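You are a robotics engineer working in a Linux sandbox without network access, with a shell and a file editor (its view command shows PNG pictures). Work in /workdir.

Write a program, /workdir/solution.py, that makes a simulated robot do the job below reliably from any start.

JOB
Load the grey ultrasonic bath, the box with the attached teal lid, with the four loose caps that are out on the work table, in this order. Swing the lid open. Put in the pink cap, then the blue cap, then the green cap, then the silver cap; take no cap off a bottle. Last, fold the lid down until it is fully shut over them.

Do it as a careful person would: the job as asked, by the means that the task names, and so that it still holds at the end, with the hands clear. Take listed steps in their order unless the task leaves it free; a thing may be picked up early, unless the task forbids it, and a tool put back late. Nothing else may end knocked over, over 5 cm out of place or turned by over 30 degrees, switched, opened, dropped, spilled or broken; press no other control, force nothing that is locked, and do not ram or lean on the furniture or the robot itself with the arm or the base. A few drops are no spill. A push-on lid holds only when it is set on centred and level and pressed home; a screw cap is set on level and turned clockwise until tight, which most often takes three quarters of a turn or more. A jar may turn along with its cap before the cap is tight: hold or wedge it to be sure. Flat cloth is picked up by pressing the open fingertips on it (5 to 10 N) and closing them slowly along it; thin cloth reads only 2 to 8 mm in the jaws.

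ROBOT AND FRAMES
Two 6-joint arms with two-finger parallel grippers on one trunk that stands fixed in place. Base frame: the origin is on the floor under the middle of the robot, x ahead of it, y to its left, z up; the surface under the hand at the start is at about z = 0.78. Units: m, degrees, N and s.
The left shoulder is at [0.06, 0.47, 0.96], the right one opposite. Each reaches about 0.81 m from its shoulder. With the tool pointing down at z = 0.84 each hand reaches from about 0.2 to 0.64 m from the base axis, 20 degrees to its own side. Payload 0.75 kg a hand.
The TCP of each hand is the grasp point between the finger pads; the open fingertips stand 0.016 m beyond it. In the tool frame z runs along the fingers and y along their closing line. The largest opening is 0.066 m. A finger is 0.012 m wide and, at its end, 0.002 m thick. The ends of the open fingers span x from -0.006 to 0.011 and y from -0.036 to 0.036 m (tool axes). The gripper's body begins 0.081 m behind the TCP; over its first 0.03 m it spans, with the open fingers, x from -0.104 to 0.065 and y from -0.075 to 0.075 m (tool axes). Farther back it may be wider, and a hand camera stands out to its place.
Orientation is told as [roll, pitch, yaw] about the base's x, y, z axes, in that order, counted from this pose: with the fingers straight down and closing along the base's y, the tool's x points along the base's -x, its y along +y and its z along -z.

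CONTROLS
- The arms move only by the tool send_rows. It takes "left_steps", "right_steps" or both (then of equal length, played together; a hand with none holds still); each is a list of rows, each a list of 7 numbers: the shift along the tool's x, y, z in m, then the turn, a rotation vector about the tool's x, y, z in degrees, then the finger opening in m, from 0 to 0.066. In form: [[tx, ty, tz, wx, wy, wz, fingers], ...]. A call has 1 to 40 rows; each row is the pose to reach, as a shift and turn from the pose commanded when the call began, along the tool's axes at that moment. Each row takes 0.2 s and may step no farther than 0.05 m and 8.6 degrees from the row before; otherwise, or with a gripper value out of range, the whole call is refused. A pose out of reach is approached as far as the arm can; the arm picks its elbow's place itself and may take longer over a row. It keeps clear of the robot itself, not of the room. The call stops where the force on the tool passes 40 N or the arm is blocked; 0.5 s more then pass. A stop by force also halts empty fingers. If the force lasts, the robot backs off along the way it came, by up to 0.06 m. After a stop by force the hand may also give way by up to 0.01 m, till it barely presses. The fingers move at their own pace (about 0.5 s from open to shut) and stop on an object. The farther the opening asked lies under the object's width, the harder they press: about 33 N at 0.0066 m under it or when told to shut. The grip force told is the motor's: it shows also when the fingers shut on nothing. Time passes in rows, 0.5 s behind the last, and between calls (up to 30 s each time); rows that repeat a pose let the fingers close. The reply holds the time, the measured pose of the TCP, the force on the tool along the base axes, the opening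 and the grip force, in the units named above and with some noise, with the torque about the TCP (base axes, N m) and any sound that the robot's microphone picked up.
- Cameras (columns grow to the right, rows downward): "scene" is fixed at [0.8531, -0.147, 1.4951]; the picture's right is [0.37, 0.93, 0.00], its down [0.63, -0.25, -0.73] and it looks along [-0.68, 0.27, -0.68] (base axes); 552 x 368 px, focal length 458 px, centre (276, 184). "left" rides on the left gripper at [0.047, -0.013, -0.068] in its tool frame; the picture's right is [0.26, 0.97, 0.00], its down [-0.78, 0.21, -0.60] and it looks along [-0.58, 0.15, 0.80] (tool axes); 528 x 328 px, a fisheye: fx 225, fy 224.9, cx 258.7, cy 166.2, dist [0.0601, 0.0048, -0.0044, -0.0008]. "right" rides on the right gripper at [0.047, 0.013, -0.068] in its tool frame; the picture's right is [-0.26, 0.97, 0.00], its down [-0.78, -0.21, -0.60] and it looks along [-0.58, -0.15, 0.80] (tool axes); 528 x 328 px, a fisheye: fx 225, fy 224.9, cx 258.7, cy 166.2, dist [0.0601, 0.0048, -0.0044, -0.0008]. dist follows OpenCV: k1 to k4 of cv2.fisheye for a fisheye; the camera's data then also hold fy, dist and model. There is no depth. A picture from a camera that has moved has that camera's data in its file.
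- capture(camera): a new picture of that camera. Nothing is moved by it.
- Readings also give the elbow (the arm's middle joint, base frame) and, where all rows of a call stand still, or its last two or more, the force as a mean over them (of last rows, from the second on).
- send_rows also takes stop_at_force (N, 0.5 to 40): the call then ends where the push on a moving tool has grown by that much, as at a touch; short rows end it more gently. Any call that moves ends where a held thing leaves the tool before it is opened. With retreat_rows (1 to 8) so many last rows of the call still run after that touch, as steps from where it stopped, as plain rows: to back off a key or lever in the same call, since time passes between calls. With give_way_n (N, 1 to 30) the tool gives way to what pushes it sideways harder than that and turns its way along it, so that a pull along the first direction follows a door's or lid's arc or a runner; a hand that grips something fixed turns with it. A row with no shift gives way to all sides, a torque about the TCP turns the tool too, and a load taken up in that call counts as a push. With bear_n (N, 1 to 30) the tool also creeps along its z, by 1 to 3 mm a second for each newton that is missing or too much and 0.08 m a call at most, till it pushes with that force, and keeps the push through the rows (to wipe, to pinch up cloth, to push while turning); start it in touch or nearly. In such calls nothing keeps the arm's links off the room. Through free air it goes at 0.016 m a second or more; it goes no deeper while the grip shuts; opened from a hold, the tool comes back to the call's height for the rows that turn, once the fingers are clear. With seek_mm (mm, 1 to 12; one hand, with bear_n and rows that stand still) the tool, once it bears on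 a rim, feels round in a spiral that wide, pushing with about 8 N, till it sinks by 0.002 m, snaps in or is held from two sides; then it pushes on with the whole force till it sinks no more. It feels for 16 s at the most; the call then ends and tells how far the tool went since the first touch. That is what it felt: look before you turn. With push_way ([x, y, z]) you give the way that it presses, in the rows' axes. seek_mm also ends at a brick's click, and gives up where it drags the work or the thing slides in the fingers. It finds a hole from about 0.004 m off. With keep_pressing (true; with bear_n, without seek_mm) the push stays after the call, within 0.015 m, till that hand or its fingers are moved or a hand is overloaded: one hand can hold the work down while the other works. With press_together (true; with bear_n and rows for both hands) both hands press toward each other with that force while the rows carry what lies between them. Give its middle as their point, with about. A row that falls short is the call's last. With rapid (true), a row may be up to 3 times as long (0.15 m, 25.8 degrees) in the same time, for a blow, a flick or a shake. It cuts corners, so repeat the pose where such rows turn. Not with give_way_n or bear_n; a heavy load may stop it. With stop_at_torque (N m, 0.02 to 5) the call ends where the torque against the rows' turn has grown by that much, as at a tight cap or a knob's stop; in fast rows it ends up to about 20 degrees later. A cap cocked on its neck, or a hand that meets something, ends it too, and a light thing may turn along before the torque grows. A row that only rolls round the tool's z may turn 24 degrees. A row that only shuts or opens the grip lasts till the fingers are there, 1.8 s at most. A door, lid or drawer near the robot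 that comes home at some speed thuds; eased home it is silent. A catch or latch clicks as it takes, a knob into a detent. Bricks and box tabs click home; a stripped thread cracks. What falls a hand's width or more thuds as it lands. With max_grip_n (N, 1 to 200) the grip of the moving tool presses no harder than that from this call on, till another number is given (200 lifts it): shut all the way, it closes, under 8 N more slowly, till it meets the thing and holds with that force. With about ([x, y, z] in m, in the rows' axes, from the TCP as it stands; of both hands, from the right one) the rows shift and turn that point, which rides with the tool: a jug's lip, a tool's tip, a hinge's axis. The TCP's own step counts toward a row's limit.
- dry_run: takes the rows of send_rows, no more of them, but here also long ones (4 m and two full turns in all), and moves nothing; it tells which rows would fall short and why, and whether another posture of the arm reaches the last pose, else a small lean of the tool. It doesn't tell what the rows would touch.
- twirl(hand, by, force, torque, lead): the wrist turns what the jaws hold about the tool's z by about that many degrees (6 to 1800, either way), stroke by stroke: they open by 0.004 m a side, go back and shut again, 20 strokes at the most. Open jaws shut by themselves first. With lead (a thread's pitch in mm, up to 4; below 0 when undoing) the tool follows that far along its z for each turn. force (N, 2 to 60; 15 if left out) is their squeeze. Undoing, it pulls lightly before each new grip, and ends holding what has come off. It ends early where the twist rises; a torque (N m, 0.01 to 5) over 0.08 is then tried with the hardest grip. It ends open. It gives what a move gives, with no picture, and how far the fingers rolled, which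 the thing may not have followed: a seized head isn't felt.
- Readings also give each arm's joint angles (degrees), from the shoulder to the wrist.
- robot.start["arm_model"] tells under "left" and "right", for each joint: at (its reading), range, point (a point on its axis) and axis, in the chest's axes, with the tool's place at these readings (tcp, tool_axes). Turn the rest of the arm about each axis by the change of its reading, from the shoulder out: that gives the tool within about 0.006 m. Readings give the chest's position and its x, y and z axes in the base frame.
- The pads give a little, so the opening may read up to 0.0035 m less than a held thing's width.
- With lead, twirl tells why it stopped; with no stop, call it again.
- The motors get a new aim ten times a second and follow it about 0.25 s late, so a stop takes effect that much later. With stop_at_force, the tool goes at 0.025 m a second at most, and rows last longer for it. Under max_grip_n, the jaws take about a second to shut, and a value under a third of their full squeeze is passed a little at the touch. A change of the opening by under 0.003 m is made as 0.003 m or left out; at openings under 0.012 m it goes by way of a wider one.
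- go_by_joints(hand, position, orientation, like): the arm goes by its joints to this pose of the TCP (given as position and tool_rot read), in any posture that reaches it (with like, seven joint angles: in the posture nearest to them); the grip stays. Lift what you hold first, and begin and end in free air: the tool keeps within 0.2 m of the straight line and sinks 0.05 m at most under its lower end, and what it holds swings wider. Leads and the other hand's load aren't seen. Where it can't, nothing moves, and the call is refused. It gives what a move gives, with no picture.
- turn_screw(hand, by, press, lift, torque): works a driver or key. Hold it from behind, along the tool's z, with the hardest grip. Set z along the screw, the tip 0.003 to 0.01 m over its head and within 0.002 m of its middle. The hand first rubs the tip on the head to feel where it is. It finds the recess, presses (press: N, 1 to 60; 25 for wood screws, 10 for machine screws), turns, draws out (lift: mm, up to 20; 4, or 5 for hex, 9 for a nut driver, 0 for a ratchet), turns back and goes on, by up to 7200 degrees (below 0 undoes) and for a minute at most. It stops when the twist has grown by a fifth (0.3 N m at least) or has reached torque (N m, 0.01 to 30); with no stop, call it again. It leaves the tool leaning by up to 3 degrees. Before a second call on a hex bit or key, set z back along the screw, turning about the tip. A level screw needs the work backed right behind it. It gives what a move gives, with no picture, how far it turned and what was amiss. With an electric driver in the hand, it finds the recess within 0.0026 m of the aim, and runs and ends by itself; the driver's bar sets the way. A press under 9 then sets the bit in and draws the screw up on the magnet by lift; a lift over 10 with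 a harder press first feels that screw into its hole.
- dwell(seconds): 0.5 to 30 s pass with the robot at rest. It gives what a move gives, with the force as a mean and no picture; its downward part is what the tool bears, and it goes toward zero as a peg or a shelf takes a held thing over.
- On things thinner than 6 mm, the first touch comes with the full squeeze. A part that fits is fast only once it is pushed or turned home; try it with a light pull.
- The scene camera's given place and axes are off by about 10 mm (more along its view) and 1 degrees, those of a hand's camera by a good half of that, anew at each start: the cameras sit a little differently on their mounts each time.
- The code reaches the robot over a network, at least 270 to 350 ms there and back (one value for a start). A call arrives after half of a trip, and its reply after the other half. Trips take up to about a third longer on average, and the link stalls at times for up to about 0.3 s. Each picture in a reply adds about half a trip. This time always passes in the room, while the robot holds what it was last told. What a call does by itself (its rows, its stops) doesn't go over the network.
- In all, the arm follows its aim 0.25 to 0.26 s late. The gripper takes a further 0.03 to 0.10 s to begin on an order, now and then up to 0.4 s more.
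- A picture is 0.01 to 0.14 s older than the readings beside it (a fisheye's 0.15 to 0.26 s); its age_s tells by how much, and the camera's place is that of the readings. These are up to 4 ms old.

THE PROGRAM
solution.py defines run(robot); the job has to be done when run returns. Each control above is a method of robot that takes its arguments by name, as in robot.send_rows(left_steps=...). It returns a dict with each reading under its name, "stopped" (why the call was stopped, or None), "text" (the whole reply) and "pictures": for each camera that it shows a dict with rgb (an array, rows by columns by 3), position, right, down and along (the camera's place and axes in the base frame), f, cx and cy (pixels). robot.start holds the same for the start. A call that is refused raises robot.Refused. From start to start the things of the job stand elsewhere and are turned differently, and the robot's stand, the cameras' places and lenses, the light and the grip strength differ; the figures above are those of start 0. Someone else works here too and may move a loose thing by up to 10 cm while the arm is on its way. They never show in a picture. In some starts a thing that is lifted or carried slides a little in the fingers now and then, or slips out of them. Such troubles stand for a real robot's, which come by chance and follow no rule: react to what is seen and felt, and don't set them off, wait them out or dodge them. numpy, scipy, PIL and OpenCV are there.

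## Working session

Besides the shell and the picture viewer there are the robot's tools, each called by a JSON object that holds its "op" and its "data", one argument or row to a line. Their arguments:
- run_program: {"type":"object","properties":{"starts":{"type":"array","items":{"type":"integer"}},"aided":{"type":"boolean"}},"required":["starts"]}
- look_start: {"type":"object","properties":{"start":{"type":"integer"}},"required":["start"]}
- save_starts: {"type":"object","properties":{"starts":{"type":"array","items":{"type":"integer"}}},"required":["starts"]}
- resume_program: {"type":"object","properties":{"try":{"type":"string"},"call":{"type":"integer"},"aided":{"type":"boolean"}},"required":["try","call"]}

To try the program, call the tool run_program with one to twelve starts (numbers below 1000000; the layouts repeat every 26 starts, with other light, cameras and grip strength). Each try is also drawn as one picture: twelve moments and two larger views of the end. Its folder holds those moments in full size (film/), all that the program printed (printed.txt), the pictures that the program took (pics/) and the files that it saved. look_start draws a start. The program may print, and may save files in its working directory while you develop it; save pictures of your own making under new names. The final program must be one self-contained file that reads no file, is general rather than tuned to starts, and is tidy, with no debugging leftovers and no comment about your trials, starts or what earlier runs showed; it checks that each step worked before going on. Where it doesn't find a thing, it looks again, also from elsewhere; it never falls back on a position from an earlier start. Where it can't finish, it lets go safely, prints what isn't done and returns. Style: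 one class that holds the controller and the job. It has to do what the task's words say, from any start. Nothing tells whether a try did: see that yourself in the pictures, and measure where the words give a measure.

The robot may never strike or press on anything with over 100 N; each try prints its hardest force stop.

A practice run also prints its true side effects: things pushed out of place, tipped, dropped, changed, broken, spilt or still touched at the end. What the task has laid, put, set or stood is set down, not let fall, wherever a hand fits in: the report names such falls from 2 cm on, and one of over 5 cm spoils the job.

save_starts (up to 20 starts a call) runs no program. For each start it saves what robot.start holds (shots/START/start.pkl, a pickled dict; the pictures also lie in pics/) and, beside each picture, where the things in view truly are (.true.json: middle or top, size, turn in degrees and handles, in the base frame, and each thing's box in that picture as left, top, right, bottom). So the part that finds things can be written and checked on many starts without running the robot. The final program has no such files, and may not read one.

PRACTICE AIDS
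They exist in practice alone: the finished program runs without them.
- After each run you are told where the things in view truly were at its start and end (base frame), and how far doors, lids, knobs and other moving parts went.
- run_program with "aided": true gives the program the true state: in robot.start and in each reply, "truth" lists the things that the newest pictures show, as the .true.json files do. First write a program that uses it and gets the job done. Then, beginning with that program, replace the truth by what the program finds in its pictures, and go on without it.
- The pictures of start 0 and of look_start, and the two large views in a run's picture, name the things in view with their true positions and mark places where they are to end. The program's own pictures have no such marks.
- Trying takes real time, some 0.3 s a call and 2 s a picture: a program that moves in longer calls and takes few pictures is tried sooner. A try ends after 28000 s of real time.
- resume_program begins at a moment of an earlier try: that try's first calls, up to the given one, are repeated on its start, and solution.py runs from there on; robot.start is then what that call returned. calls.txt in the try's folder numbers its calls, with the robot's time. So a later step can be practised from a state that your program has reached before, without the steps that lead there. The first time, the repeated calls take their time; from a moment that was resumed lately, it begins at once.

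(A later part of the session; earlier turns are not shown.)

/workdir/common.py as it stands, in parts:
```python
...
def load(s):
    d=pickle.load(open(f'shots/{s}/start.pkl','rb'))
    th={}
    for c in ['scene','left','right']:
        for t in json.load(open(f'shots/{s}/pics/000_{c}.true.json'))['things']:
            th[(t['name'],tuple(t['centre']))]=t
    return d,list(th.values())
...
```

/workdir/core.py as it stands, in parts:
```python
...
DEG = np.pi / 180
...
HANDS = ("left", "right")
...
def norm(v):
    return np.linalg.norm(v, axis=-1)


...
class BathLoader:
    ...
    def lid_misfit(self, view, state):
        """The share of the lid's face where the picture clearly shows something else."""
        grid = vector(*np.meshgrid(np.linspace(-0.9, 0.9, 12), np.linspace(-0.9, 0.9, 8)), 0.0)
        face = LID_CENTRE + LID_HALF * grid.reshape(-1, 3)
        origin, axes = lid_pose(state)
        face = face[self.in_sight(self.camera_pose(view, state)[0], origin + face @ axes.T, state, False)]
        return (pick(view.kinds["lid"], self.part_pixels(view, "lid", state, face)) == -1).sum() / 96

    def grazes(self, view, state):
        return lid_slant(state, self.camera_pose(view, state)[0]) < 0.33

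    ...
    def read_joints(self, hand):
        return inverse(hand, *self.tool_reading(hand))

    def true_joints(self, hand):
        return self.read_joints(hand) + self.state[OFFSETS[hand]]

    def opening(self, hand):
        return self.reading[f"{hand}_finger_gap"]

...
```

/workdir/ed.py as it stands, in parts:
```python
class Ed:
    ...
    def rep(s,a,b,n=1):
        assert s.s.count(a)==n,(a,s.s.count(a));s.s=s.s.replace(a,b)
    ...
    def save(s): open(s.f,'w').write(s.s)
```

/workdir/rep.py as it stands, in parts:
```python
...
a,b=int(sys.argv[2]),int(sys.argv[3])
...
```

```bash
cd /workdir && sed -n 1160,1490p core.py; cat devwrap.py; cat solution.py; cat ed.py
```

```text
    def back_out(self, move):
        """Leave along a move's way in, from wherever the hand has got to."""
        for _ in range(2):
            nearest = np.argmin([self.miss(move.hand, q) for q in move.path])
            if self.follow(move.hand, move.path[max(nearest - 1, 0)::-1], 0.5):
                return

    # ------------------------------------------------------------------------ the job

    def inspect(self, hands, targets, distance, tried, sought=(), squareness=0.95):
        """Look at these points with the better placed of the hands; gives what was seen.
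        The posture is added to the tried ones."""
        move = min((self.plan_view(hand, targets, distance, tried, squareness) for hand in hands),
                   key=lambda move: move.cost + 3 * (self.stance[move.hand] is None))
        tried.append(move.path[0])
        if move.cost >= UNSAFE:
            return set()
        self.call_up(move.hand)
        self.travel(move.hand, move.path[0])
        self.open_up(move.hand)
        return self.look(move.hand, sought)

    def inspect_lid(self, hands, tried, sought=()):
        origin, axes = lid_pose(self.state)
        corners = origin + (LID_CENTRE + LID_HALF * SQUARE) @ axes.T
        return "lid" in self.inspect(hands, corners, 0.22, tried, sought, 0.72)

    def calibrate(self):
        """Learn each camera's mount from the fingertips, find the bath, and learn each arm's
        errors from views of the lid in postures that differ as much as they can."""
        self.park_both()
        for hand in HANDS:
            for gap in (0.03, WIDE_OPEN):
                self.grip(hand, gap)
                view = self.capture(hand)
                self.fuse(view, "fingers", self.match(view, "fingers"), (5, 3, 2), 0.6, 30)
        self.look("scene", ("pink", "blue", "green"))
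        for hand, ahead in zip(2 * HANDS, (0.42, 0.42, 0.52, 0.52)):
            if not self.bath_known:
                self.inspect([hand], [ahead, 0.05 * SIDE[hand], RIM] + 0.1 * SQUARE, 0.33, [])
        if not self.bath_known:
            raise RuntimeError("the bath was not found")
        for hand in HANDS:
            tried, good = [], 0
            while good < 5 and len(tried) < 9:
                good += self.inspect_lid([hand], tried, CAP_SIZE)
            if good < 3:
                raise RuntimeError(f"the {hand} camera did not make out the lid")

    def measure_lid(self, hands=HANDS):
        """Find the lid's angle and the bath's place again after they have changed."""
        tried = []
        views = "lid" in self.look("scene")
        if self.lid_gone:
            self.park_both()
            views = "lid" in self.look("scene")
        while views < 3 and len(tried) < 4:
            views += 2 * self.inspect_lid(hands, tried)
        if not views:
            raise RuntimeError("the lid was not seen")

    def bath_stays(self, hand):
        """Look at the bath before reaching for it; whether it still is about where it was."""
        before = self.state[BATH].copy()
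        self.look("scene")
        self.look(hand)
        return not self.lid_gone and norm((self.state[BATH] - before) * [1, 1, 0.1]) < 0.015

    def lid_moved(self, angle, doubt):
        self.state[LID] = angle
        self.forget(slice(LID, LID + 1), [doubt])
        self.covariance[BATH, BATH] += np.diag([0.002, 0.002, 1.0 * DEG]) ** 2

    def take_lid(self, leg):
        """Pinch the lid at the beginning of a leg; whether it is held."""
        hand = leg.hand
        self.gap[hand] = LID_GAP
        if not self.travel(hand, leg.path[0]):
            return False
        self.open_up(hand)
        if not self.bath_stays(hand):
            return False
        self.grip(hand, LID_GAP)
        if self.refresh(leg) and self.reach(hand, leg.path[:2], 0.003) and self.reach(hand, leg.path[2:3]):
            width = self.grip(hand, 0.0, LID_FORCE)
            if width < 0.012 and (leg.hold == "edge" or width > 0.003):
                return True
        self.leave_lid(hand)
        return False

    def leave_lid(self, hand):
        """Let go of the lid and draw back; over a shut lid the fingers open as far as there is room."""
        p, R, _ = forward(hand, self.true_joints(hand))
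        path = inverse(hand, p - np.array([[0], [0.025], [0.055]]) * R[:, Z], R)
        gaps = [gap for gap in (0.026, 0.032, 0.038) if self.state[LID] < LID_SHUT
                and self.clearances(hand, path, gap, ("bar",)).min() > 0.004]
        self.grip(hand, max(gaps, default=LID_GAP - 0.004))
        self.follow(hand, np.clip(path[1:], LOWEST - 3 * DEG, HIGHEST + 3 * DEG), 0.4)

    def carry_lid(self, hand, path, end):
        """Swing the held lid along a path, and ease it through the last degrees to its end."""
        degrees = max(round(abs(end - self.state[LID]) / DEG), 14)
        path = resample(path, np.arange(len(path)), degrees + 1)
        gentle = step_sizes(hand, path[-11:], *ROW).sum() / 35 if end < LID_SHUT else 0.2
        arrived = (self.follow(hand, path[2:-10], 0.4, settle=0)
                   and self.follow(hand, path[-10:], gentle))
        self.lid_moved(max(end, 0), (5 if arrived else 40) * DEG)
        return arrived

    def swing_lid(self, end):
        """One attempt to swing the lid to an angle."""
        self.park_both()
        start, holder = self.state[LID], None
        for leg in self.plan_swing(end):
            if holder:
                self.look("scene")
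                leg = self.plan_leg(leg.hand, leg.hold, end)
            if leg.cost >= UNSAFE or not self.take_lid(leg):
                if holder:
                    self.carry_lid(holder.hand, holder.path[-3:1:-1], start)
                break
            if holder:
                self.leave_lid(holder.hand)
                self.park(holder.hand)
            holder = leg
            if not self.carry_lid(leg.hand, leg.path[2:-2], leg.end):
                break
        if holder:
            self.leave_lid(holder.hand)

    def set_lid(self, end, done):
        """Swing the lid till the pictures show that it is where it should be."""
        for _ in range(4):
            if done(self.state[LID]):
                return
            self.swing_lid(end)
            self.measure_lid()
        if not done(self.state[LID]):
            raise RuntimeError(f"the lid stays at {self.state[LID] / DEG:.0f} degrees")

    def find_cap(self, name):
        """Search for a cap: from the fixed camera, then place by place, beginning where it was."""
        centre = vector(*self.state[:2], TABLE + 0.012)
        spots = [centre + turn(Z, self.state[2]) @ [x, y, 0]
                 for x, y in ((0.14, 0), (-0.14, 0), (0, 0.12), (0, -0.11))]
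        spots += [vector(x, y, centre[Z]) for x in (0.31, 0.45, 0.58) for y in (-0.32, -0.17, 0.17, 0.32)]
        spots += [vector(0.31, 0.0, centre[Z])]
        spots.sort(key=lambda spot: norm(spot - self.cap_centre(name)))
        if name in self.over_tank:
            spots.insert(0, centre + [0, 0, TANK_FLOOR - TABLE])
        if name in self.look("scene", [name]):
            return True
        tried = [[] for _ in spots]
        return any(name in self.inspect(HANDS, spot + 0.02 * SQUARE, distance, postures, [name])
                   for distance in (0.2, 0.16) for spot, postures in zip(spots, tried))

    def survey(self):
        """Find the caps that haven't been seen yet, so that the arms keep clear of them."""
        for name in CAP_SIZE:
            if not self.caps[name].known:
                self.state[CAP[name]][:2] = self.state[:2]
                self.find_cap(name)

    def confirm_cap(self, name):
        """See a cap at its place, from elsewhere if need be; else the place is no longer known."""
        tried = []
        while name not in self.seen and len(tried) < 3:
            self.inspect(HANDS, self.cap_centre(name)[None], 0.16, tried)
        self.caps[name].known = name in self.seen

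    def cap_stays(self, name, hand, must_see):
        """Look at a cap that is about to be taken; whether it still is about where it was."""
        before, lying = self.cap_centre(name), self.caps[name].lying
        if name not in self.look(hand):
            self.caps[name].known = False
            self.caps[name].known = name in self.look(hand, [name]) or not must_see
        cap = self.caps[name]
        return cap.known and cap.lying == lying and norm(self.cap_centre(name) - before) < 0.012

    def holds_cap(self, hand, name):
        return abs(self.opening(hand) - 2 * CAP_SIZE[name][0] + 0.001) < 0.005

    def pick_cap(self, name, move):
        """Take a cap and lift it; gives its hold in the tool, or None if it isn't held."""
        hand = move.hand
        self.call_up(hand)
        self.gap[hand] = move.gap
        if not (self.travel(hand, move.path[0]) and self.cap_stays(name, hand, True)):
            return None
        self.improve(move, move.choice[None], 0.03, 3)
        there = (move.cost < UNSAFE and self.reach(hand, move.path[:-1], 0.003)
                 and self.cap_stays(name, hand, False) and self.refresh(move))
        if there:
            self.touched.add(name)
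            there = self.reach(hand, move.path[-1:])
        hold = self.hold_of(name, self.true_joints(hand), hand)
        if there:
            self.grip(hand, 0.0)
            self.caps[name].known = False
            if self.holds_cap(hand, name):
                self.held = (hand, name)
                self.over_tank.discard(name)
            else:
                self.grip(hand, move.gap)
        self.back_out(move)
        return hold if self.held else None

    def put_cap(self, name, move):
        """Carry the held cap to a place and set it down; whether it was let go there."""
        hand = move.hand
        if not (self.travel(hand, move.path[0]) and self.holds_cap(hand, name) and self.bath_stays(hand)):
            return False
        there = (self.refresh(move) and self.reach(hand, move.path[:3], 0.002)
                 and self.reach(hand, move.path[3:5], 0.002)
                 and (self.reach(hand, move.path[5:], 0.002) or self.miss(hand, move.path[5]) < 0.013))
        if there and self.holds_cap(hand, name):
            p, R, _ = forward(hand, self.true_joints(hand))
            self.grip(hand, move.gap)
            self.held = None
            self.state[CAP[name]][:2] = (p + R @ CAP_GRIP)[:2]
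            self.forget(CAP[name], CAP_DOUBT)
            self.caps[name].known, self.caps[name].floor = True, move.floor
            if move.floor == TANK_FLOOR:
                self.over_tank.add(name)
        self.back_out(move)
        return not self.held

    def cap_lost(self, hand, name):
        """The cap has left the fingers: it is to be sought from below the hand."""
        self.held = None
        self.caps[name].known = False
        self.state[CAP[name]][:2] = self.tool_reading(hand)[0][:2]
        if self.from_bath(self.cap_centre(name)) < 0.07:
            self.over_tank.add(name)
        self.reading = self.robot.dwell(seconds=2)
        self.grip(hand, LID_GAP)

    def deliver(self, name, put, hold):
        """Set the held cap down as planned, trying other ways if that fails; then look at it."""
        hand = put.hand
        taker = put.taker
        for attempt in range(4):
            if not self.holds_cap(hand, name):
                self.cap_lost(hand, name)
                return
            if attempt:
                if self.lid_gone:
                    self.measure_lid([OTHER[hand]])
                self.call_up(hand)
                put = self.plan_put(hand, name, hold, taker if attempt < 3 else hand)
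            if put.cost < UNSAFE and self.put_cap(name, put):
                break
        else:
            raise RuntimeError(f"the {name} cap could not be set down")
        self.open_up(hand)
        self.look(hand)
        self.confirm_cap(name)

    def load_cap(self, name):
        """Go on till the cap is seen in the tank, or went down into it and is seen nowhere else."""
        relays, self.failed_picks = 0, []
        for attempts_left in range(12, -1, -1):
            if not (self.caps[name].known or self.find_cap(name)):
                if name not in self.over_tank:
                    raise RuntimeError(f"the {name} cap was not found")
                print(f"The {name} cap went down over the tank and is seen nowhere else.")
                return
            if self.caps[name].floor == TANK_FLOOR:
                return
            if not attempts_left:
                raise RuntimeError(f"the {name} cap could not be brought into the tank")
            if self.lid_gone:
                self.measure_lid()
            self.set_lid(LID_OPEN, lambda angle: angle > LID_STAYS)
            self.park_both()
            plan = self.plan_transfer(name, relays < 3)
            if plan is None:
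                self.caps[name].known = False
                continue
            hold = self.pick_cap(name, plan.take)
            if hold is None:
                self.failed_picks.append(forward(plan.take.hand, plan.take.path[-1])[1])
            else:
                relays += plan.put.floor == TABLE
                self.deliver(name, plan.put, hold)

    def check_load(self):
        """Make sure that the caps are all still in the tank."""
        for name in [name for name, cap in self.caps.items() if cap.known and name not in self.seen]:
            self.confirm_cap(name)
            self.load_cap(name)

    def give_up(self):
        """Set down what is held, and take the hands away."""
        try:
            if self.held:
                hand, name = self.held
                self.put_cap(name, self.plan_put(hand, name, taker=hand))
            for hand in HANDS:
                if not self.held and self.gap[hand] == 0:
                    self.leave_lid(hand)
                self.park(hand)
        except (RuntimeError, self.robot.Refused) as error:
            print(f"The hands stay where they are: {error}")

    def run(self):
        steps = [("find the bath", self.calibrate),
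                 ("find the caps", self.survey),
                 ("open the lid", lambda: self.set_lid(LID_OPEN, lambda angle: angle > LID_OPEN_ENOUGH))]
        steps += [(f"put in the {name} cap", lambda name=name: self.load_cap(name)) for name in CAP_SIZE]
        steps += [("check the load", self.check_load),
                  ("shut the lid", lambda: self.set_lid(LID_HOME, lambda angle: angle < LID_SHUT)),
                  ("clear the hands", self.park_both)]
        for number, (_, step) in enumerate(steps):
            try:
                step()
            except (RuntimeError, self.robot.Refused) as error:
                self.give_up()
                print(f"Stopped: {error}. Not done: {', '.join(text for text, _ in steps[number:])}.")
                return
        print("The four caps are in the bath and its lid is shut.")


def run(robot):
    BathLoader(robot).run()
import sys,os,time,pickle,traceback
sys.path.insert(0,'/workdir')
import numpy as np,cv2
import core
from core import *
np.set_printoptions(precision=3,suppress=True,linewidth=220)
def fmt(a):
    if isinstance(a,SimpleNamespace):
        if hasattr(a,'take'): return f'[{fmt(a.take)} {fmt(a.put)} total {a.cost:.1f}]'
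        if hasattr(a,'cost'): return f"<{a.hand} {getattr(a,'hold','')} c={a.cost:.1f} {a.choice.round(3).tolist()}>"
        if hasattr(a,'camera'): return a.camera
        return str(vars(a))
    if isinstance(a,np.ndarray): return str(a.round(3).tolist()) if a.size<=6 else f'arr{a.shape}'
    if isinstance(a,(list,tuple)): return '['+', '.join(fmt(x) for x in a)+']'
    if callable(a): return 'fn'
    if isinstance(a,float): return f'{a:.4f}'
    if isinstance(a,dict): return str(list(a))
    return str(a)
class Proxy:
    def __init__(s,robot,dev): s._r=robot;s._d=dev;s.Refused=robot.Refused;s.start=robot.start;s.n=0;s.real={}
    def __getattr__(s,name):
        f=getattr(s._r,name)
        def g(**k):
            s.n+=1
            t=time.time();r=s._d.meddle(name,f,k) or f(**k);s.real[name]=s.real.get(name,0)+time.time()-t
            if 't' in r: s._d.last=r
            if r.get('truth'): s._d.truth=r['truth']
            if r.get('stopped'): s._d.log(f'!! STOPPED {name}: {r["stopped"]}');print('stopped',s.n,r['stopped'][:90])
            txt=r.get('text','')
            for line in txt.split('\n'):
                if any(w in line.lower() for w in('sound','heard','short','reach','thud','click','left the','slid')): s._d.log('   ## '+line[:300]);r.get('stopped') or print(s.n,line[:100])
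            s._d.replies.append((s.n,name,k,{a:b for a,b in r.items() if a!='pictures'}))
            return r
        return g
class Dev(BathLoader):
    def __init__(s,robot):
        s.depth=0;s.f=open('trace.txt','w');s.t0=time.time();s.views=[];s.replies=[];s.truth=None;s.last=robot.start;s.notes=[]
        os.makedirs('ov',exist_ok=True)
        super().__init__(Proxy(robot,s))
    faults=()
    def fault(s,*key):
        for f in s.faults:
            if tuple(f[:len(key)])==key:
                s.faults.remove(f);s.log(f'?? FAULT {f}');return f
    def meddle(s,name,f,k):
        """Practice only: let go of a load on purpose, to exercise the recovery."""
        if name!='send_rows' or 'max_grip_n' in k: return
        key=next(iter(k));rows=k[key];hand=key[:-6]
        what=s.held[1] if s.held else 'lid' if s.gap[hand]==0 else None
        s.count=s.count+1 if what and what==getattr(s,'what',None) else 0;s.what=what
        F=s.fault('drop',what,s.count)
        if not F: return
        f(**{key:rows[:max(1,int(len(rows)*F[3]))]})
        f(**{key:[[0]*6+[0.034]]*2});r=dict(f(**{key:[[0]*6+[0.0 if s.held else 0.034]]*2}))
        r['stopped']='(practice) the load left the tool';return r
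    def log(s,t):
        s.f.write(f"{s.robot.n:4d} {s.last.get('t',0):6.1f} "+'  '*s.depth+t+'\n');s.f.flush()
    def capture(s,camera):
        v=super().capture(camera);s.view=v
        s.views.append(dict(n=s.robot.n,camera=camera,lens=v.lens,reading={k:x for k,x in s.reading.items() if k not in('pictures','text')},state=s.state.copy(),cov=s.covariance.copy(),caps={k:dict(vars(c)) for k,c in s.caps.items()},white=dict(s.white),truth=s.truth,held=s.held))
        return v
    def fuse(s,view,part,*a):
        s.note=None;r=super().fuse(view,part,*a);s.notes.append(f"{'+' if r else '-'}{s.note}");return r
    def see_cap(s,view,name):
        s.score=0;r=super().see_cap(view,name);s.notes.append(f"{name}:{s.score:.2f}");return r
    def look(s,camera,sought=()):
        s.notes=[];r=super().look(camera,sought);v=s.view
        im=cv2.resize(v.lens['rgb'],None,fx=2,fy=2,interpolation=cv2.INTER_CUBIC)
        for part,col in [('lid',(255,0,0))]+[(n,(255,255,0) if n in r else (255,0,255)) for n,c in s.caps.items() if c.known]:
            pts,_=s.outline(v,part,s.state)
            for p in s.part_pixels(v,part,s.state,pts):
                if np.isfinite(p).all() and np.abs(p).max()<5000: cv2.circle(im,tuple(int(x) for x in (p*2+0.5).round()),1,col,-1)
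        cv2.putText(im,f'{len(s.views)-1} {camera} #{s.robot.n}',(8,30),0,1,(255,0,0),2)
        cv2.imwrite(f'ov/{len(s.views)-1:03d}.jpg',im[...,::-1],[cv2.IMWRITE_JPEG_QUALITY,88])
        s.views[-1]['after']=s.state.copy();s.views[-1]['caps_after']={k:dict(vars(c)) for k,c in s.caps.items()}
        caps=' '.join(f"{n[0]}{'L' if c.lying else ''}{'T' if c.floor>TABLE else ''}({s.state[CAP[n]][0]:.3f},{s.state[CAP[n]][1]:.3f})" for n,c in s.caps.items() if c.known)
        s.log(f"look[{len(s.views)-1}] {camera} {sorted(r)} bath({s.state[0]:.4f},{s.state[1]:.4f},{s.state[2]/DEG:.1f}) lid {s.state[3]/DEG:.1f} {caps} | "+' '.join(s.notes).replace("'",'').replace(', ',','))
        return r
    def reach(s,hand,path,tolerance=0.0015):
        n=s.robot.n;r=super().reach(hand,path,tolerance)
        d=forward(hand,s.true_joints(hand))[0]-forward(hand,path[-1])[0]
        s.log(f"reach {hand} -> {r} calls {s.robot.n-n} miss {(d*1000).round(1)}");return r
def wrap(name):
    f=getattr(BathLoader,name)
    def g(s,*a,**k):
        s.log(f"{name}({', '.join(fmt(x) for x in a)})");s.depth+=1;t=time.process_time()
        try: r=f(s,*a,**k)
        finally: s.depth-=1
        if r is not None: s.log(f"  = {fmt(r)}")
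        return r
    setattr(Dev,name,g)
def quiet(name):
    f=getattr(BathLoader,name)
    def g(s,*a,**k):
        t=time.process_time();r=f(s,*a,**k)
        s.log(f"{name}({', '.join(fmt(x) for x in a)}) = {fmt(r)} [{time.process_time()-t:.1f}s]");return r
    setattr(Dev,name,g)
for n in 'calibrate measure_lid take_lid leave_lid carry_lid swing_lid set_lid find_cap confirm_cap check_load pick_cap put_cap cap_lost deliver load_cap give_up'.split(): wrap(n)
for n in 'plan_leg plan_pick plan_put plan_transfer grip cap_stays bath_stays'.split(): quiet(n)
_pt,_ps,_pp=Dev.plan_transfer,BathLoader.plan_swing,Dev.plan_put
def plan_transfer(s,name,may):
    F=s.fault('cap',name)
    if F: s.state[CAP[name]][:2]+=F[2:4]
    F=s.fault('bath',name)
    if F:
        b=s.state[BATH].copy();s.state[BATH]+=F[2:5];s.move_load(b)
    return _pt(s,name,may)
def plan_swing(s,end):
    F=s.fault('bath','open' if end>1 else 'shut')
    if F:
        b=s.state[BATH].copy();s.state[BATH]+=F[2:5];s.move_load(b)
    return _ps(s,end)
Dev.plan_transfer=plan_transfer;Dev.plan_swing=plan_swing
def run(robot):
    d=Dev(robot)
    if os.path.exists('/workdir/faults.txt'):
        for i,line in enumerate(open('/workdir/faults.txt')):
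            try: os.mkdir(f'/workdir/faultlock/{i}')
            except FileExistsError: continue
            d.faults=eval(line);print('faults',d.faults);break
    try: d.run()
    except Exception: print(traceback.format_exc()[-1500:])
    finally:
        pickle.dump(d.views,open('views.pkl','wb'));pickle.dump(d.replies,open('replies.pkl','wb'))
        print(f"calls {d.robot.n} t {d.last.get('t')} real {time.time()-d.t0:.0f} cpu {time.process_time():.0f}",{k:round(v) for k,v in d.robot.real.items()})
import sys
sys.path.insert(0, '/workdir')
from devwrap import run
class Ed:
    def __init__(s,f='core.py'): s.f=f;s.s=open(f).read()
    def rep(s,a,b,n=1):
        assert s.s.count(a)==n,(a,s.s.count(a));s.s=s.s.replace(a,b)
    def between(s,a,b,new):
        i=s.s.index(a);j=s.s.index(b,i+1);s.s=s.s[:i]+new+s.s[j:]
    def save(s): open(s.f,'w').write(s.s)
```

```bash
cd /workdir && cp core.py old/core_v5.py && ls runs | tail -14 && awk 'length>108{print FILENAME":"FNR": "length}' core.py; python3 -m pyflakes core.py 2>/dev/null; python3 - <<'E'
import re
s=open('core.py').read()
for n in sorted(set(re.findall(r'\b[A-Z][A-Z_]{2,}\b',s))):
    if len(re.findall(r'\b'+n+r'\b',s))<2: print('unused const',n)
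for n in re.findall(r'def (\w+)',s):
    if len(re.findall(r'\b'+n+r'\b',s))<2: print('unused def',n)
for n in sorted(set(re.findall(r'self\.(\w+)',s))):
    if len(re.findall(r'\b'+n+r'\b',s))<2: print('once attr',n)
E
cat anom.sh; cat rep.py
```

```text
018_start42
018_start43
019_start54
019_start55
019_start59
019_start62
019_start63
019_start64
019_start65
019_start66
019_start67
019_start68
019_start69
019_start76
core.py:566: 111
core.py:898: 191
core.py:970: 111
unused const MORPH_CLOSE
unused const MORPH_OPEN
unused def __init__
#!/bin/bash
for r in "$@"; do echo "== $r  relays $(grep -c 'plan_transfer' $r/trace.txt) putcosts $(grep -o 'deliver([a-z]*, <[a-z]*  c=[0-9.]*' $r/trace.txt | sed 's/.*c=//' | tr '\n' ' ')"; grep -- "-(lid,0.[4-9]\|##\|STOP\|False\|find_cap\|lost\|give_up\|None$" $r/trace.txt | sed 's/ [pbgs]L\?T\?(0[^)]*)//g; s/\(pink\|blue\|green\|silver\):0.00//g; s/  */ /g' | cut -c1-170; done
import sys,pickle,numpy as np
from core import *
np.set_printoptions(precision=3,suppress=True,linewidth=220)
R=pickle.load(open(sys.argv[1]+'/replies.pkl','rb'))
a,b=int(sys.argv[2]),int(sys.argv[3])
for n,name,k,r in R:
    if a<=n<=b and name!='capture':
        for h in HANDS:
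            if h+'_steps' in k or k.get('hand')==h:
                rows=np.array(k.get(h+'_steps',[[0]*7]))
                print(n,name,h,len(rows),'t',r['t'],'pos',r[h+'_position'],'F',r[h+'_contact_force'],'gap',r[h+'_finger_gap'],'q',r[h+'_joint angles'],r['stopped'] and 'STOP')
                if len(sys.argv)>4: print(rows);print(r['text'][:1500] if r['stopped'] else '')
```

```bash
cd /workdir && d=$(ls -d runs/019*63*); echo $d; grep -n -B6 -A10 STOPPED $d/trace.txt | cut -c1-260
```

```text
runs/019_start63
85-  80  222.5     look[25] right ['blue', 'silver'] bath(0.4235,0.0510,-173.1) lid 98.9 pT(0.394,0.036) b(0.447,-0.147) g(0.404,0.150) s(0.376,-0.148) | -(lid,0.12,3.0) pink:0.00 +(blue,0.5,0.8) blue:0.67 green:0.00 +(silver,0.58,6.3) silver:0.38
86-  80  222.5     cap_stays(blue, right, True) = True [0.6s]
87-  81  226.9     reach right -> True calls 1 miss [ 0.8 -0.9  0.6]
88-  82  226.9     look[26] right ['blue'] bath(0.4236,0.0511,-173.1) lid 98.9 pT(0.394,0.036) b(0.447,-0.147) g(0.404,0.150) s(0.376,-0.148) | -None pink:0.00 +(blue,0.62,1.7) blue:0.62 green:0.00 silver:0.21
89-  82  226.9     cap_stays(blue, right, False) = True [0.5s]
90-  83  229.7     reach right -> True calls 1 miss [0.6 0.1 0.3]
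91:  84  231.6     !! STOPPED send_rows: stopped in row 1 (right hand): the force on the tool passed its limit at 40 N (the readings are from after the stop); the commanded pose is now the measured one
92-  84  231.6     grip(right, 0.0000) = 0.0221 [0.0s]
93-  85  233.5     = [[0.005, 0.0, 0.014], [-0.313, -0.0, -0.95]]
94-  85  233.5   deliver(blue, <right  c=15.7 [0.002, -0.009, 0.009, 1.158, -0.315, -0.192, 0.267]>, [[0.005, 0.0, 0.014], [-0.313, -0.0, -0.95]])
95-  85  233.5     put_cap(blue, <right  c=15.7 [0.002, -0.009, 0.009, 1.158, -0.315, -0.192, 0.267]>)
96-  88  244.2       look[27] scene ['green', 'pink'] bath(0.4235,0.0510,-173.0) lid 98.9 pT(0.394,0.035) g(0.404,0.150) s(0.376,-0.148) | -(lid,0.65,3.7) -(lid,0.67,0.2) -(lid,0.68,0.2) -(lid,0.67,0.0) +(pink,0.62,0.3) pink:0.83 +(green,0.58,0.0) green:0.65 s
97-  89  244.2       look[28] right ['pink'] bath(0.4235,0.0509,-173.0) lid 98.9 pT(0.394,0.035) g(0.404,0.150) s(0.376,-0.148) | -(lid,0.08,0.1) +(pink,0.5,0.2) pink:0.69 green:0.00 silver:0.00
98-  89  244.2       bath_stays(right) = True [0.8s]
99-  91  250.4       reach right -> True calls 2 miss [ 0.1 -1.4 -0.1]
100-  93  254.6       reach right -> True calls 2 miss [ 0.5 -0.6 -0.4]
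101-  95  258.3       reach right -> True calls 2 miss [0.2 0.3 0.3]
```

```bash
cd /workdir && python3 rep.py runs/019_start63 79 88; python3 rep.py runs/019_start63 84 84 v | cut -c1-400; python3 - <<'E'
import pickle,glob,numpy as np
# the force readings after each grip on a cap, in all recent runs
rows=[]
for d in sorted(glob.glob('runs/01[4-9]_*')):
    try: R=pickle.load(open(d+'/replies.pkl','rb'))
    except Exception: continue
    prev=None
    for n,name,k,r in R:
        if name=='send_rows' and 'max_grip_n' in k:
            key=[x for x in k if x.endswith('_steps')][0];h=key[:-6]
            if k[key][0][6]==0 and k['max_grip_n']==14 and prev is not None:
                rows.append((np.linalg.norm(r[h+'_contact_force']),np.linalg.norm(prev[h+'_contact_force']),d[5:],n,r[h+'_finger_gap']))
        if name!='capture': prev=r
rows.sort(reverse=True)
print(len(rows));[print(np.round(x[0],1),np.round(x[1],1),x[2:]) for x in rows[:15]]
print(np.percentile([x[0] for x in rows],[50,90,99]))
E
```

```text
79 send_rows right 20 t 222.5 pos [0.4604, -0.1674, 0.8699] F [-16.7, -10.1, 1.5] gap 0.0386 q [30.9, 37.9, 0.0, 71.2, 16.2, 76.1, -109.2] None
81 send_rows right 12 t 226.9 pos [0.4528, -0.1569, 0.8236] F [4.5, 2.0, 5.3] gap 0.0386 q [32.2, 44.5, 0.0, 68.7, 16.7, 76.1, -122.8] None
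83 send_rows right 5 t 229.7 pos [0.4471, -0.152, 0.8044] F [4.6, 1.7, 4.6] gap 0.0386 q [32.9, 45.9, 0.0, 70.2, 17.2, 73.2, -122.9] None
84 send_rows right 2 t 231.6 pos [0.4468, -0.152, 0.8041] F [-1.7, -1.2, 0.6] gap 0.0221 q [32.9, 45.9, 0.0, 70.3, 17.3, 73.1, -122.6] STOP
85 send_rows right 5 t 233.5 pos [0.4677, -0.1662, 0.8767] F [-2.3, -1.2, -8.4] gap 0.0184 q [30.6, 42.1, 0.0, 62.6, 15.8, 84.5, -121.5] None
86 send_rows right 22 t 239.1 pos [0.4575, -0.067, 1.0829] F [-17.2, -18.9, -11.2] gap 0.0184 q [46.5, 30.0, 0.0, 44.9, -3.2, 83.1, -62.2] None
87 send_rows right 21 t 244.2 pos [0.4001, 0.0398, 0.9773] F [-15.3, -25.2, -7.2] gap 0.0184 q [59.4, 43.7, 0.0, 41.0, -9.9, 76.9, -8.8] None
84 send_rows right 2 t 231.6 pos [0.4468, -0.152, 0.8041] F [-1.7, -1.2, 0.6] gap 0.0221 q [32.9, 45.9, 0.0, 70.3, 17.3, 73.1, -122.6] STOP
[[0. 0. 0. 0. 0. 0. 0.]
 [0. 0. 0. 0. 0. 0. 0.]]
t: 231.6
left_position: [0.2784, 0.4203, 1.101]
left_tool_rot: [-0.2, -0.5, 0.1]
left_contact_force: [-1.0, -0.3, -1.5]
left_mean force: [4.64, -1.15, 0.47]
left_wrist_torque: [0.01, -0.25, 0.05]
left_finger_gap: 0.0655
left_gripper_force: 0.0
left_joint angles: [12.8, -25.3, 0.0, 106.9, 0.1, 98.0, 12.9]
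left_elbow: [-0.013, 0.4862, 1.257]
right_position: [0.4468, -0.152, 0.8041]
right_tool_rot: [0.2, -18.6, 149.0]
right_contact_force: [-1.7, -1.2, 0.6]
right_mean force: [3.85, 1.61, 5.97]
right_wrist_torque: [0.05, 0.08, 0.02]
right_finger_gap: 0.0221
right_gripper_force: 0.1
right_joint angles: [32.9, 45.9, 0.0, 70.3, 17.3, 73.1, -122.6]
right_elbow: [0.2761, -0.33, 1.1261]
right joints allow a turn about the tool's z of: [290.0, -50.0]
chest position: [0.0001, 0.0, 0.9599]
chest axes: [[1.0, 0.0, 0.0], [0.0, 1.0, 0.0], [0.0, 0.0, 1.0]]
stops so far: 1, the hardest at 40 N
stopped in row 1 (right hand): the force on the tool passed its limit at 40 N (the readings are from after the stop); the commanded pose is now the measured one
292
28.3 7.9 ('017_start30', 194, 0.0149)
27.9 16.7 ('018_start43', 118, 0.0184)
27.9 22.5 ('016_start17', 160, 0.0161)
27.7 24.5 ('017_start30', 92, 0.0183)
27.7 29.0 ('019_start76', 94, 0.0194)
27.3 23.3 ('016_start19', 58, 0.0186)
24.5 7.9 ('016_start16', 63, 0.0196)
22.2 28.3 ('014_start24', 114, 0.0196)
21.9 20.2 ('018_start41', 93, 0.0185)
21.9 22.1 ('015_start4', 81, 0.0192)
21.7 8.4 ('015_start4', 126, 0.0158)
20.1 18.4 ('018_start41', 115, 0.0181)
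20.1 26.1 ('019_start76', 134, 0.016)
20.0 32.2 ('017_start31', 153, 0.0148)
18.9 26.1 ('018_start39', 172, 0.0158)
[ 9.27079238 16.38409673 27.72379094]
```

```bash
cd /workdir && python3 - <<'E'
from ed import Ed
e=Ed()
e.s=e.s.replace('lid_gone','bath_in_doubt')
e.rep("""        self.note = (part, round(float(met), 2), round(float(change @ prior @ change), 1))
""","")
e.rep("""        self.score = score
""","")
i=e.s.index("        self.note = [([(l.hand");j=e.s.index("\n",i);e.s=e.s[:i]+e.s[j+1:]
e.rep("""        if view.camera in HANDS and (self.grazes(view, self.state) or self.lid_misfit(view, self.state) < 0.3):
            return False
""","""        unlikely = self.lid_misfit(view, self.state) >= 0.3 and not self.grazes(view, self.state)
        if view.camera in HANDS and not unlikely:
            return False
""")
e.rep("""        ranges = area + [(0.001, 0.018), (-np.pi, np.pi), (-55 * DEG, 55 * DEG), (-35 * DEG, 35 * DEG), (0, 1)]
""","""        ranges = area + [(0.001, 0.018), (-np.pi, np.pi), (-55 * DEG, 55 * DEG),
                         (-35 * DEG, 35 * DEG), (0, 1)]
""")
e.rep("""    def drive(self, hand, path, pace, settle):
""","""    def send(self, hand, rows, **options):
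        \"\"\"Send rows; whether they ran to their end. A stop leaves the commanded pose in doubt.\"\"\"
        self.reading = self.robot.send_rows(**{f"{hand}_steps": rows}, **options)
        if self.reading["stopped"]:
            self.command[hand] = self.read_joints(hand)
            self.adrift.add(hand)
        return not self.reading["stopped"]

    def drive(self, hand, path, pace, settle):
""")
e.rep("""            self.reading = self.robot.send_rows(**{f"{hand}_steps": rows.tolist()})
            self.stance[hand] = self.true_joints(hand)
            if self.reading["stopped"]:
                self.command[hand] = self.read_joints(hand)
                self.adrift.add(hand)
                return False
""","""            finished = self.send(hand, rows.tolist())
            self.stance[hand] = self.true_joints(hand)
            if not finished:
                return False
""")
e.rep("""            if self.read_joints(hand)[2] > 45 * DEG:
""","""            if self.read_joints(hand)[2] > 50 * DEG:
""")
e.rep("""        rows = [[0, 0, 0, 0, 0, 0, gap]] * 2
        self.reading = self.robot.send_rows(**{f"{hand}_steps": rows}, max_grip_n=force)
        return self.opening(hand)
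""","""        for _ in range(2):
            if self.send(hand, [[0, 0, 0, 0, 0, 0, gap]] * 2, max_grip_n=force):
                break
        return self.opening(hand)
""")
e.rep("""        self.rng = np.random.default_rng(0)
""","""        self.troubles = (RuntimeError, np.linalg.LinAlgError, robot.Refused)
        self.rng = np.random.default_rng(0)
""")
e.rep("except (RuntimeError, self.robot.Refused) as error:","except self.troubles as error:",2)
e.save()
E
awk 'length>108{print FILENAME":"FNR": "length}' core.py; grep -n "bath_in_doubt" core.py; for d in runs/019_start64 runs/019_start69; do grep -n -B3 -A3 STOPPED $d/trace.txt | cut -c1-200; done
```

```text
395:        self.bath_in_doubt = False
727:            self.seen, self.bath_in_doubt = {"lid"}, False
729:            self.bath_in_doubt = True
1105:                self.bath_in_doubt = True
1221:        if self.bath_in_doubt:
1234:        return not self.bath_in_doubt and norm((self.state[BATH] - before) * [1, 1, 0.1]) < 0.015
1414:                if self.bath_in_doubt:
1439:            if self.bath_in_doubt:
29-  43  114.8       grip(left, 0.0000, 8) = 0.0074 [0.0s]
30-  43  114.8       = True
31-  43  114.8     carry_lid(left, arr(9, 6), 1.6930)
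32:  44  116.2       !! STOPPED send_rows: stopped in row 3 (left hand): the force on the tool passed its limit at 40 N (the readings are from after the stop); the commanded pose is now the measured o
33-  44  116.2       = False
34-  44  116.2     leave_lid(left)
35-  45  117.6          ## heard: thud
29-  44  128.3       grip(left, 0.0000, 8) = 0.0075 [0.0s]
30-  44  128.3       = True
31-  44  128.3     carry_lid(left, arr(9, 6), 1.6930)
32:  45  129.7       !! STOPPED send_rows: stopped in row 3 (left hand): the force on the tool passed its limit at 40 N (the readings are from after the stop); the commanded pose is now the measured o
33-  45  129.7       = False
34-  45  129.7     leave_lid(left)
35-  46  131.6          ## heard: thud
```

```bash
cd /workdir && python3 - <<'E'
from ed import Ed
e=Ed('devwrap.py')
e.rep("import core\n","""import types
_src=open('/workdir/core.py').read()
for _a,_b in (("        if met < least or change","        self.note = (part, round(float(met), 2), round(float(change @ prior @ change), 1))\\n"),
              ("        if score < (0.5 if name","        self.score = score\\n")):
    assert _src.count(_a)==1
    _src=_src.replace(_a,_b+_a)
core=types.ModuleType('core');sys.modules['core']=core;exec(compile(_src,'core.py','exec'),core.__dict__)
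""")
e.save()
E
python3 -c "import devwrap; print('ok')"; ls faults.txt 2>&1
```

```text
ok
ls: cannot access 'faults.txt': No such file or directory
```

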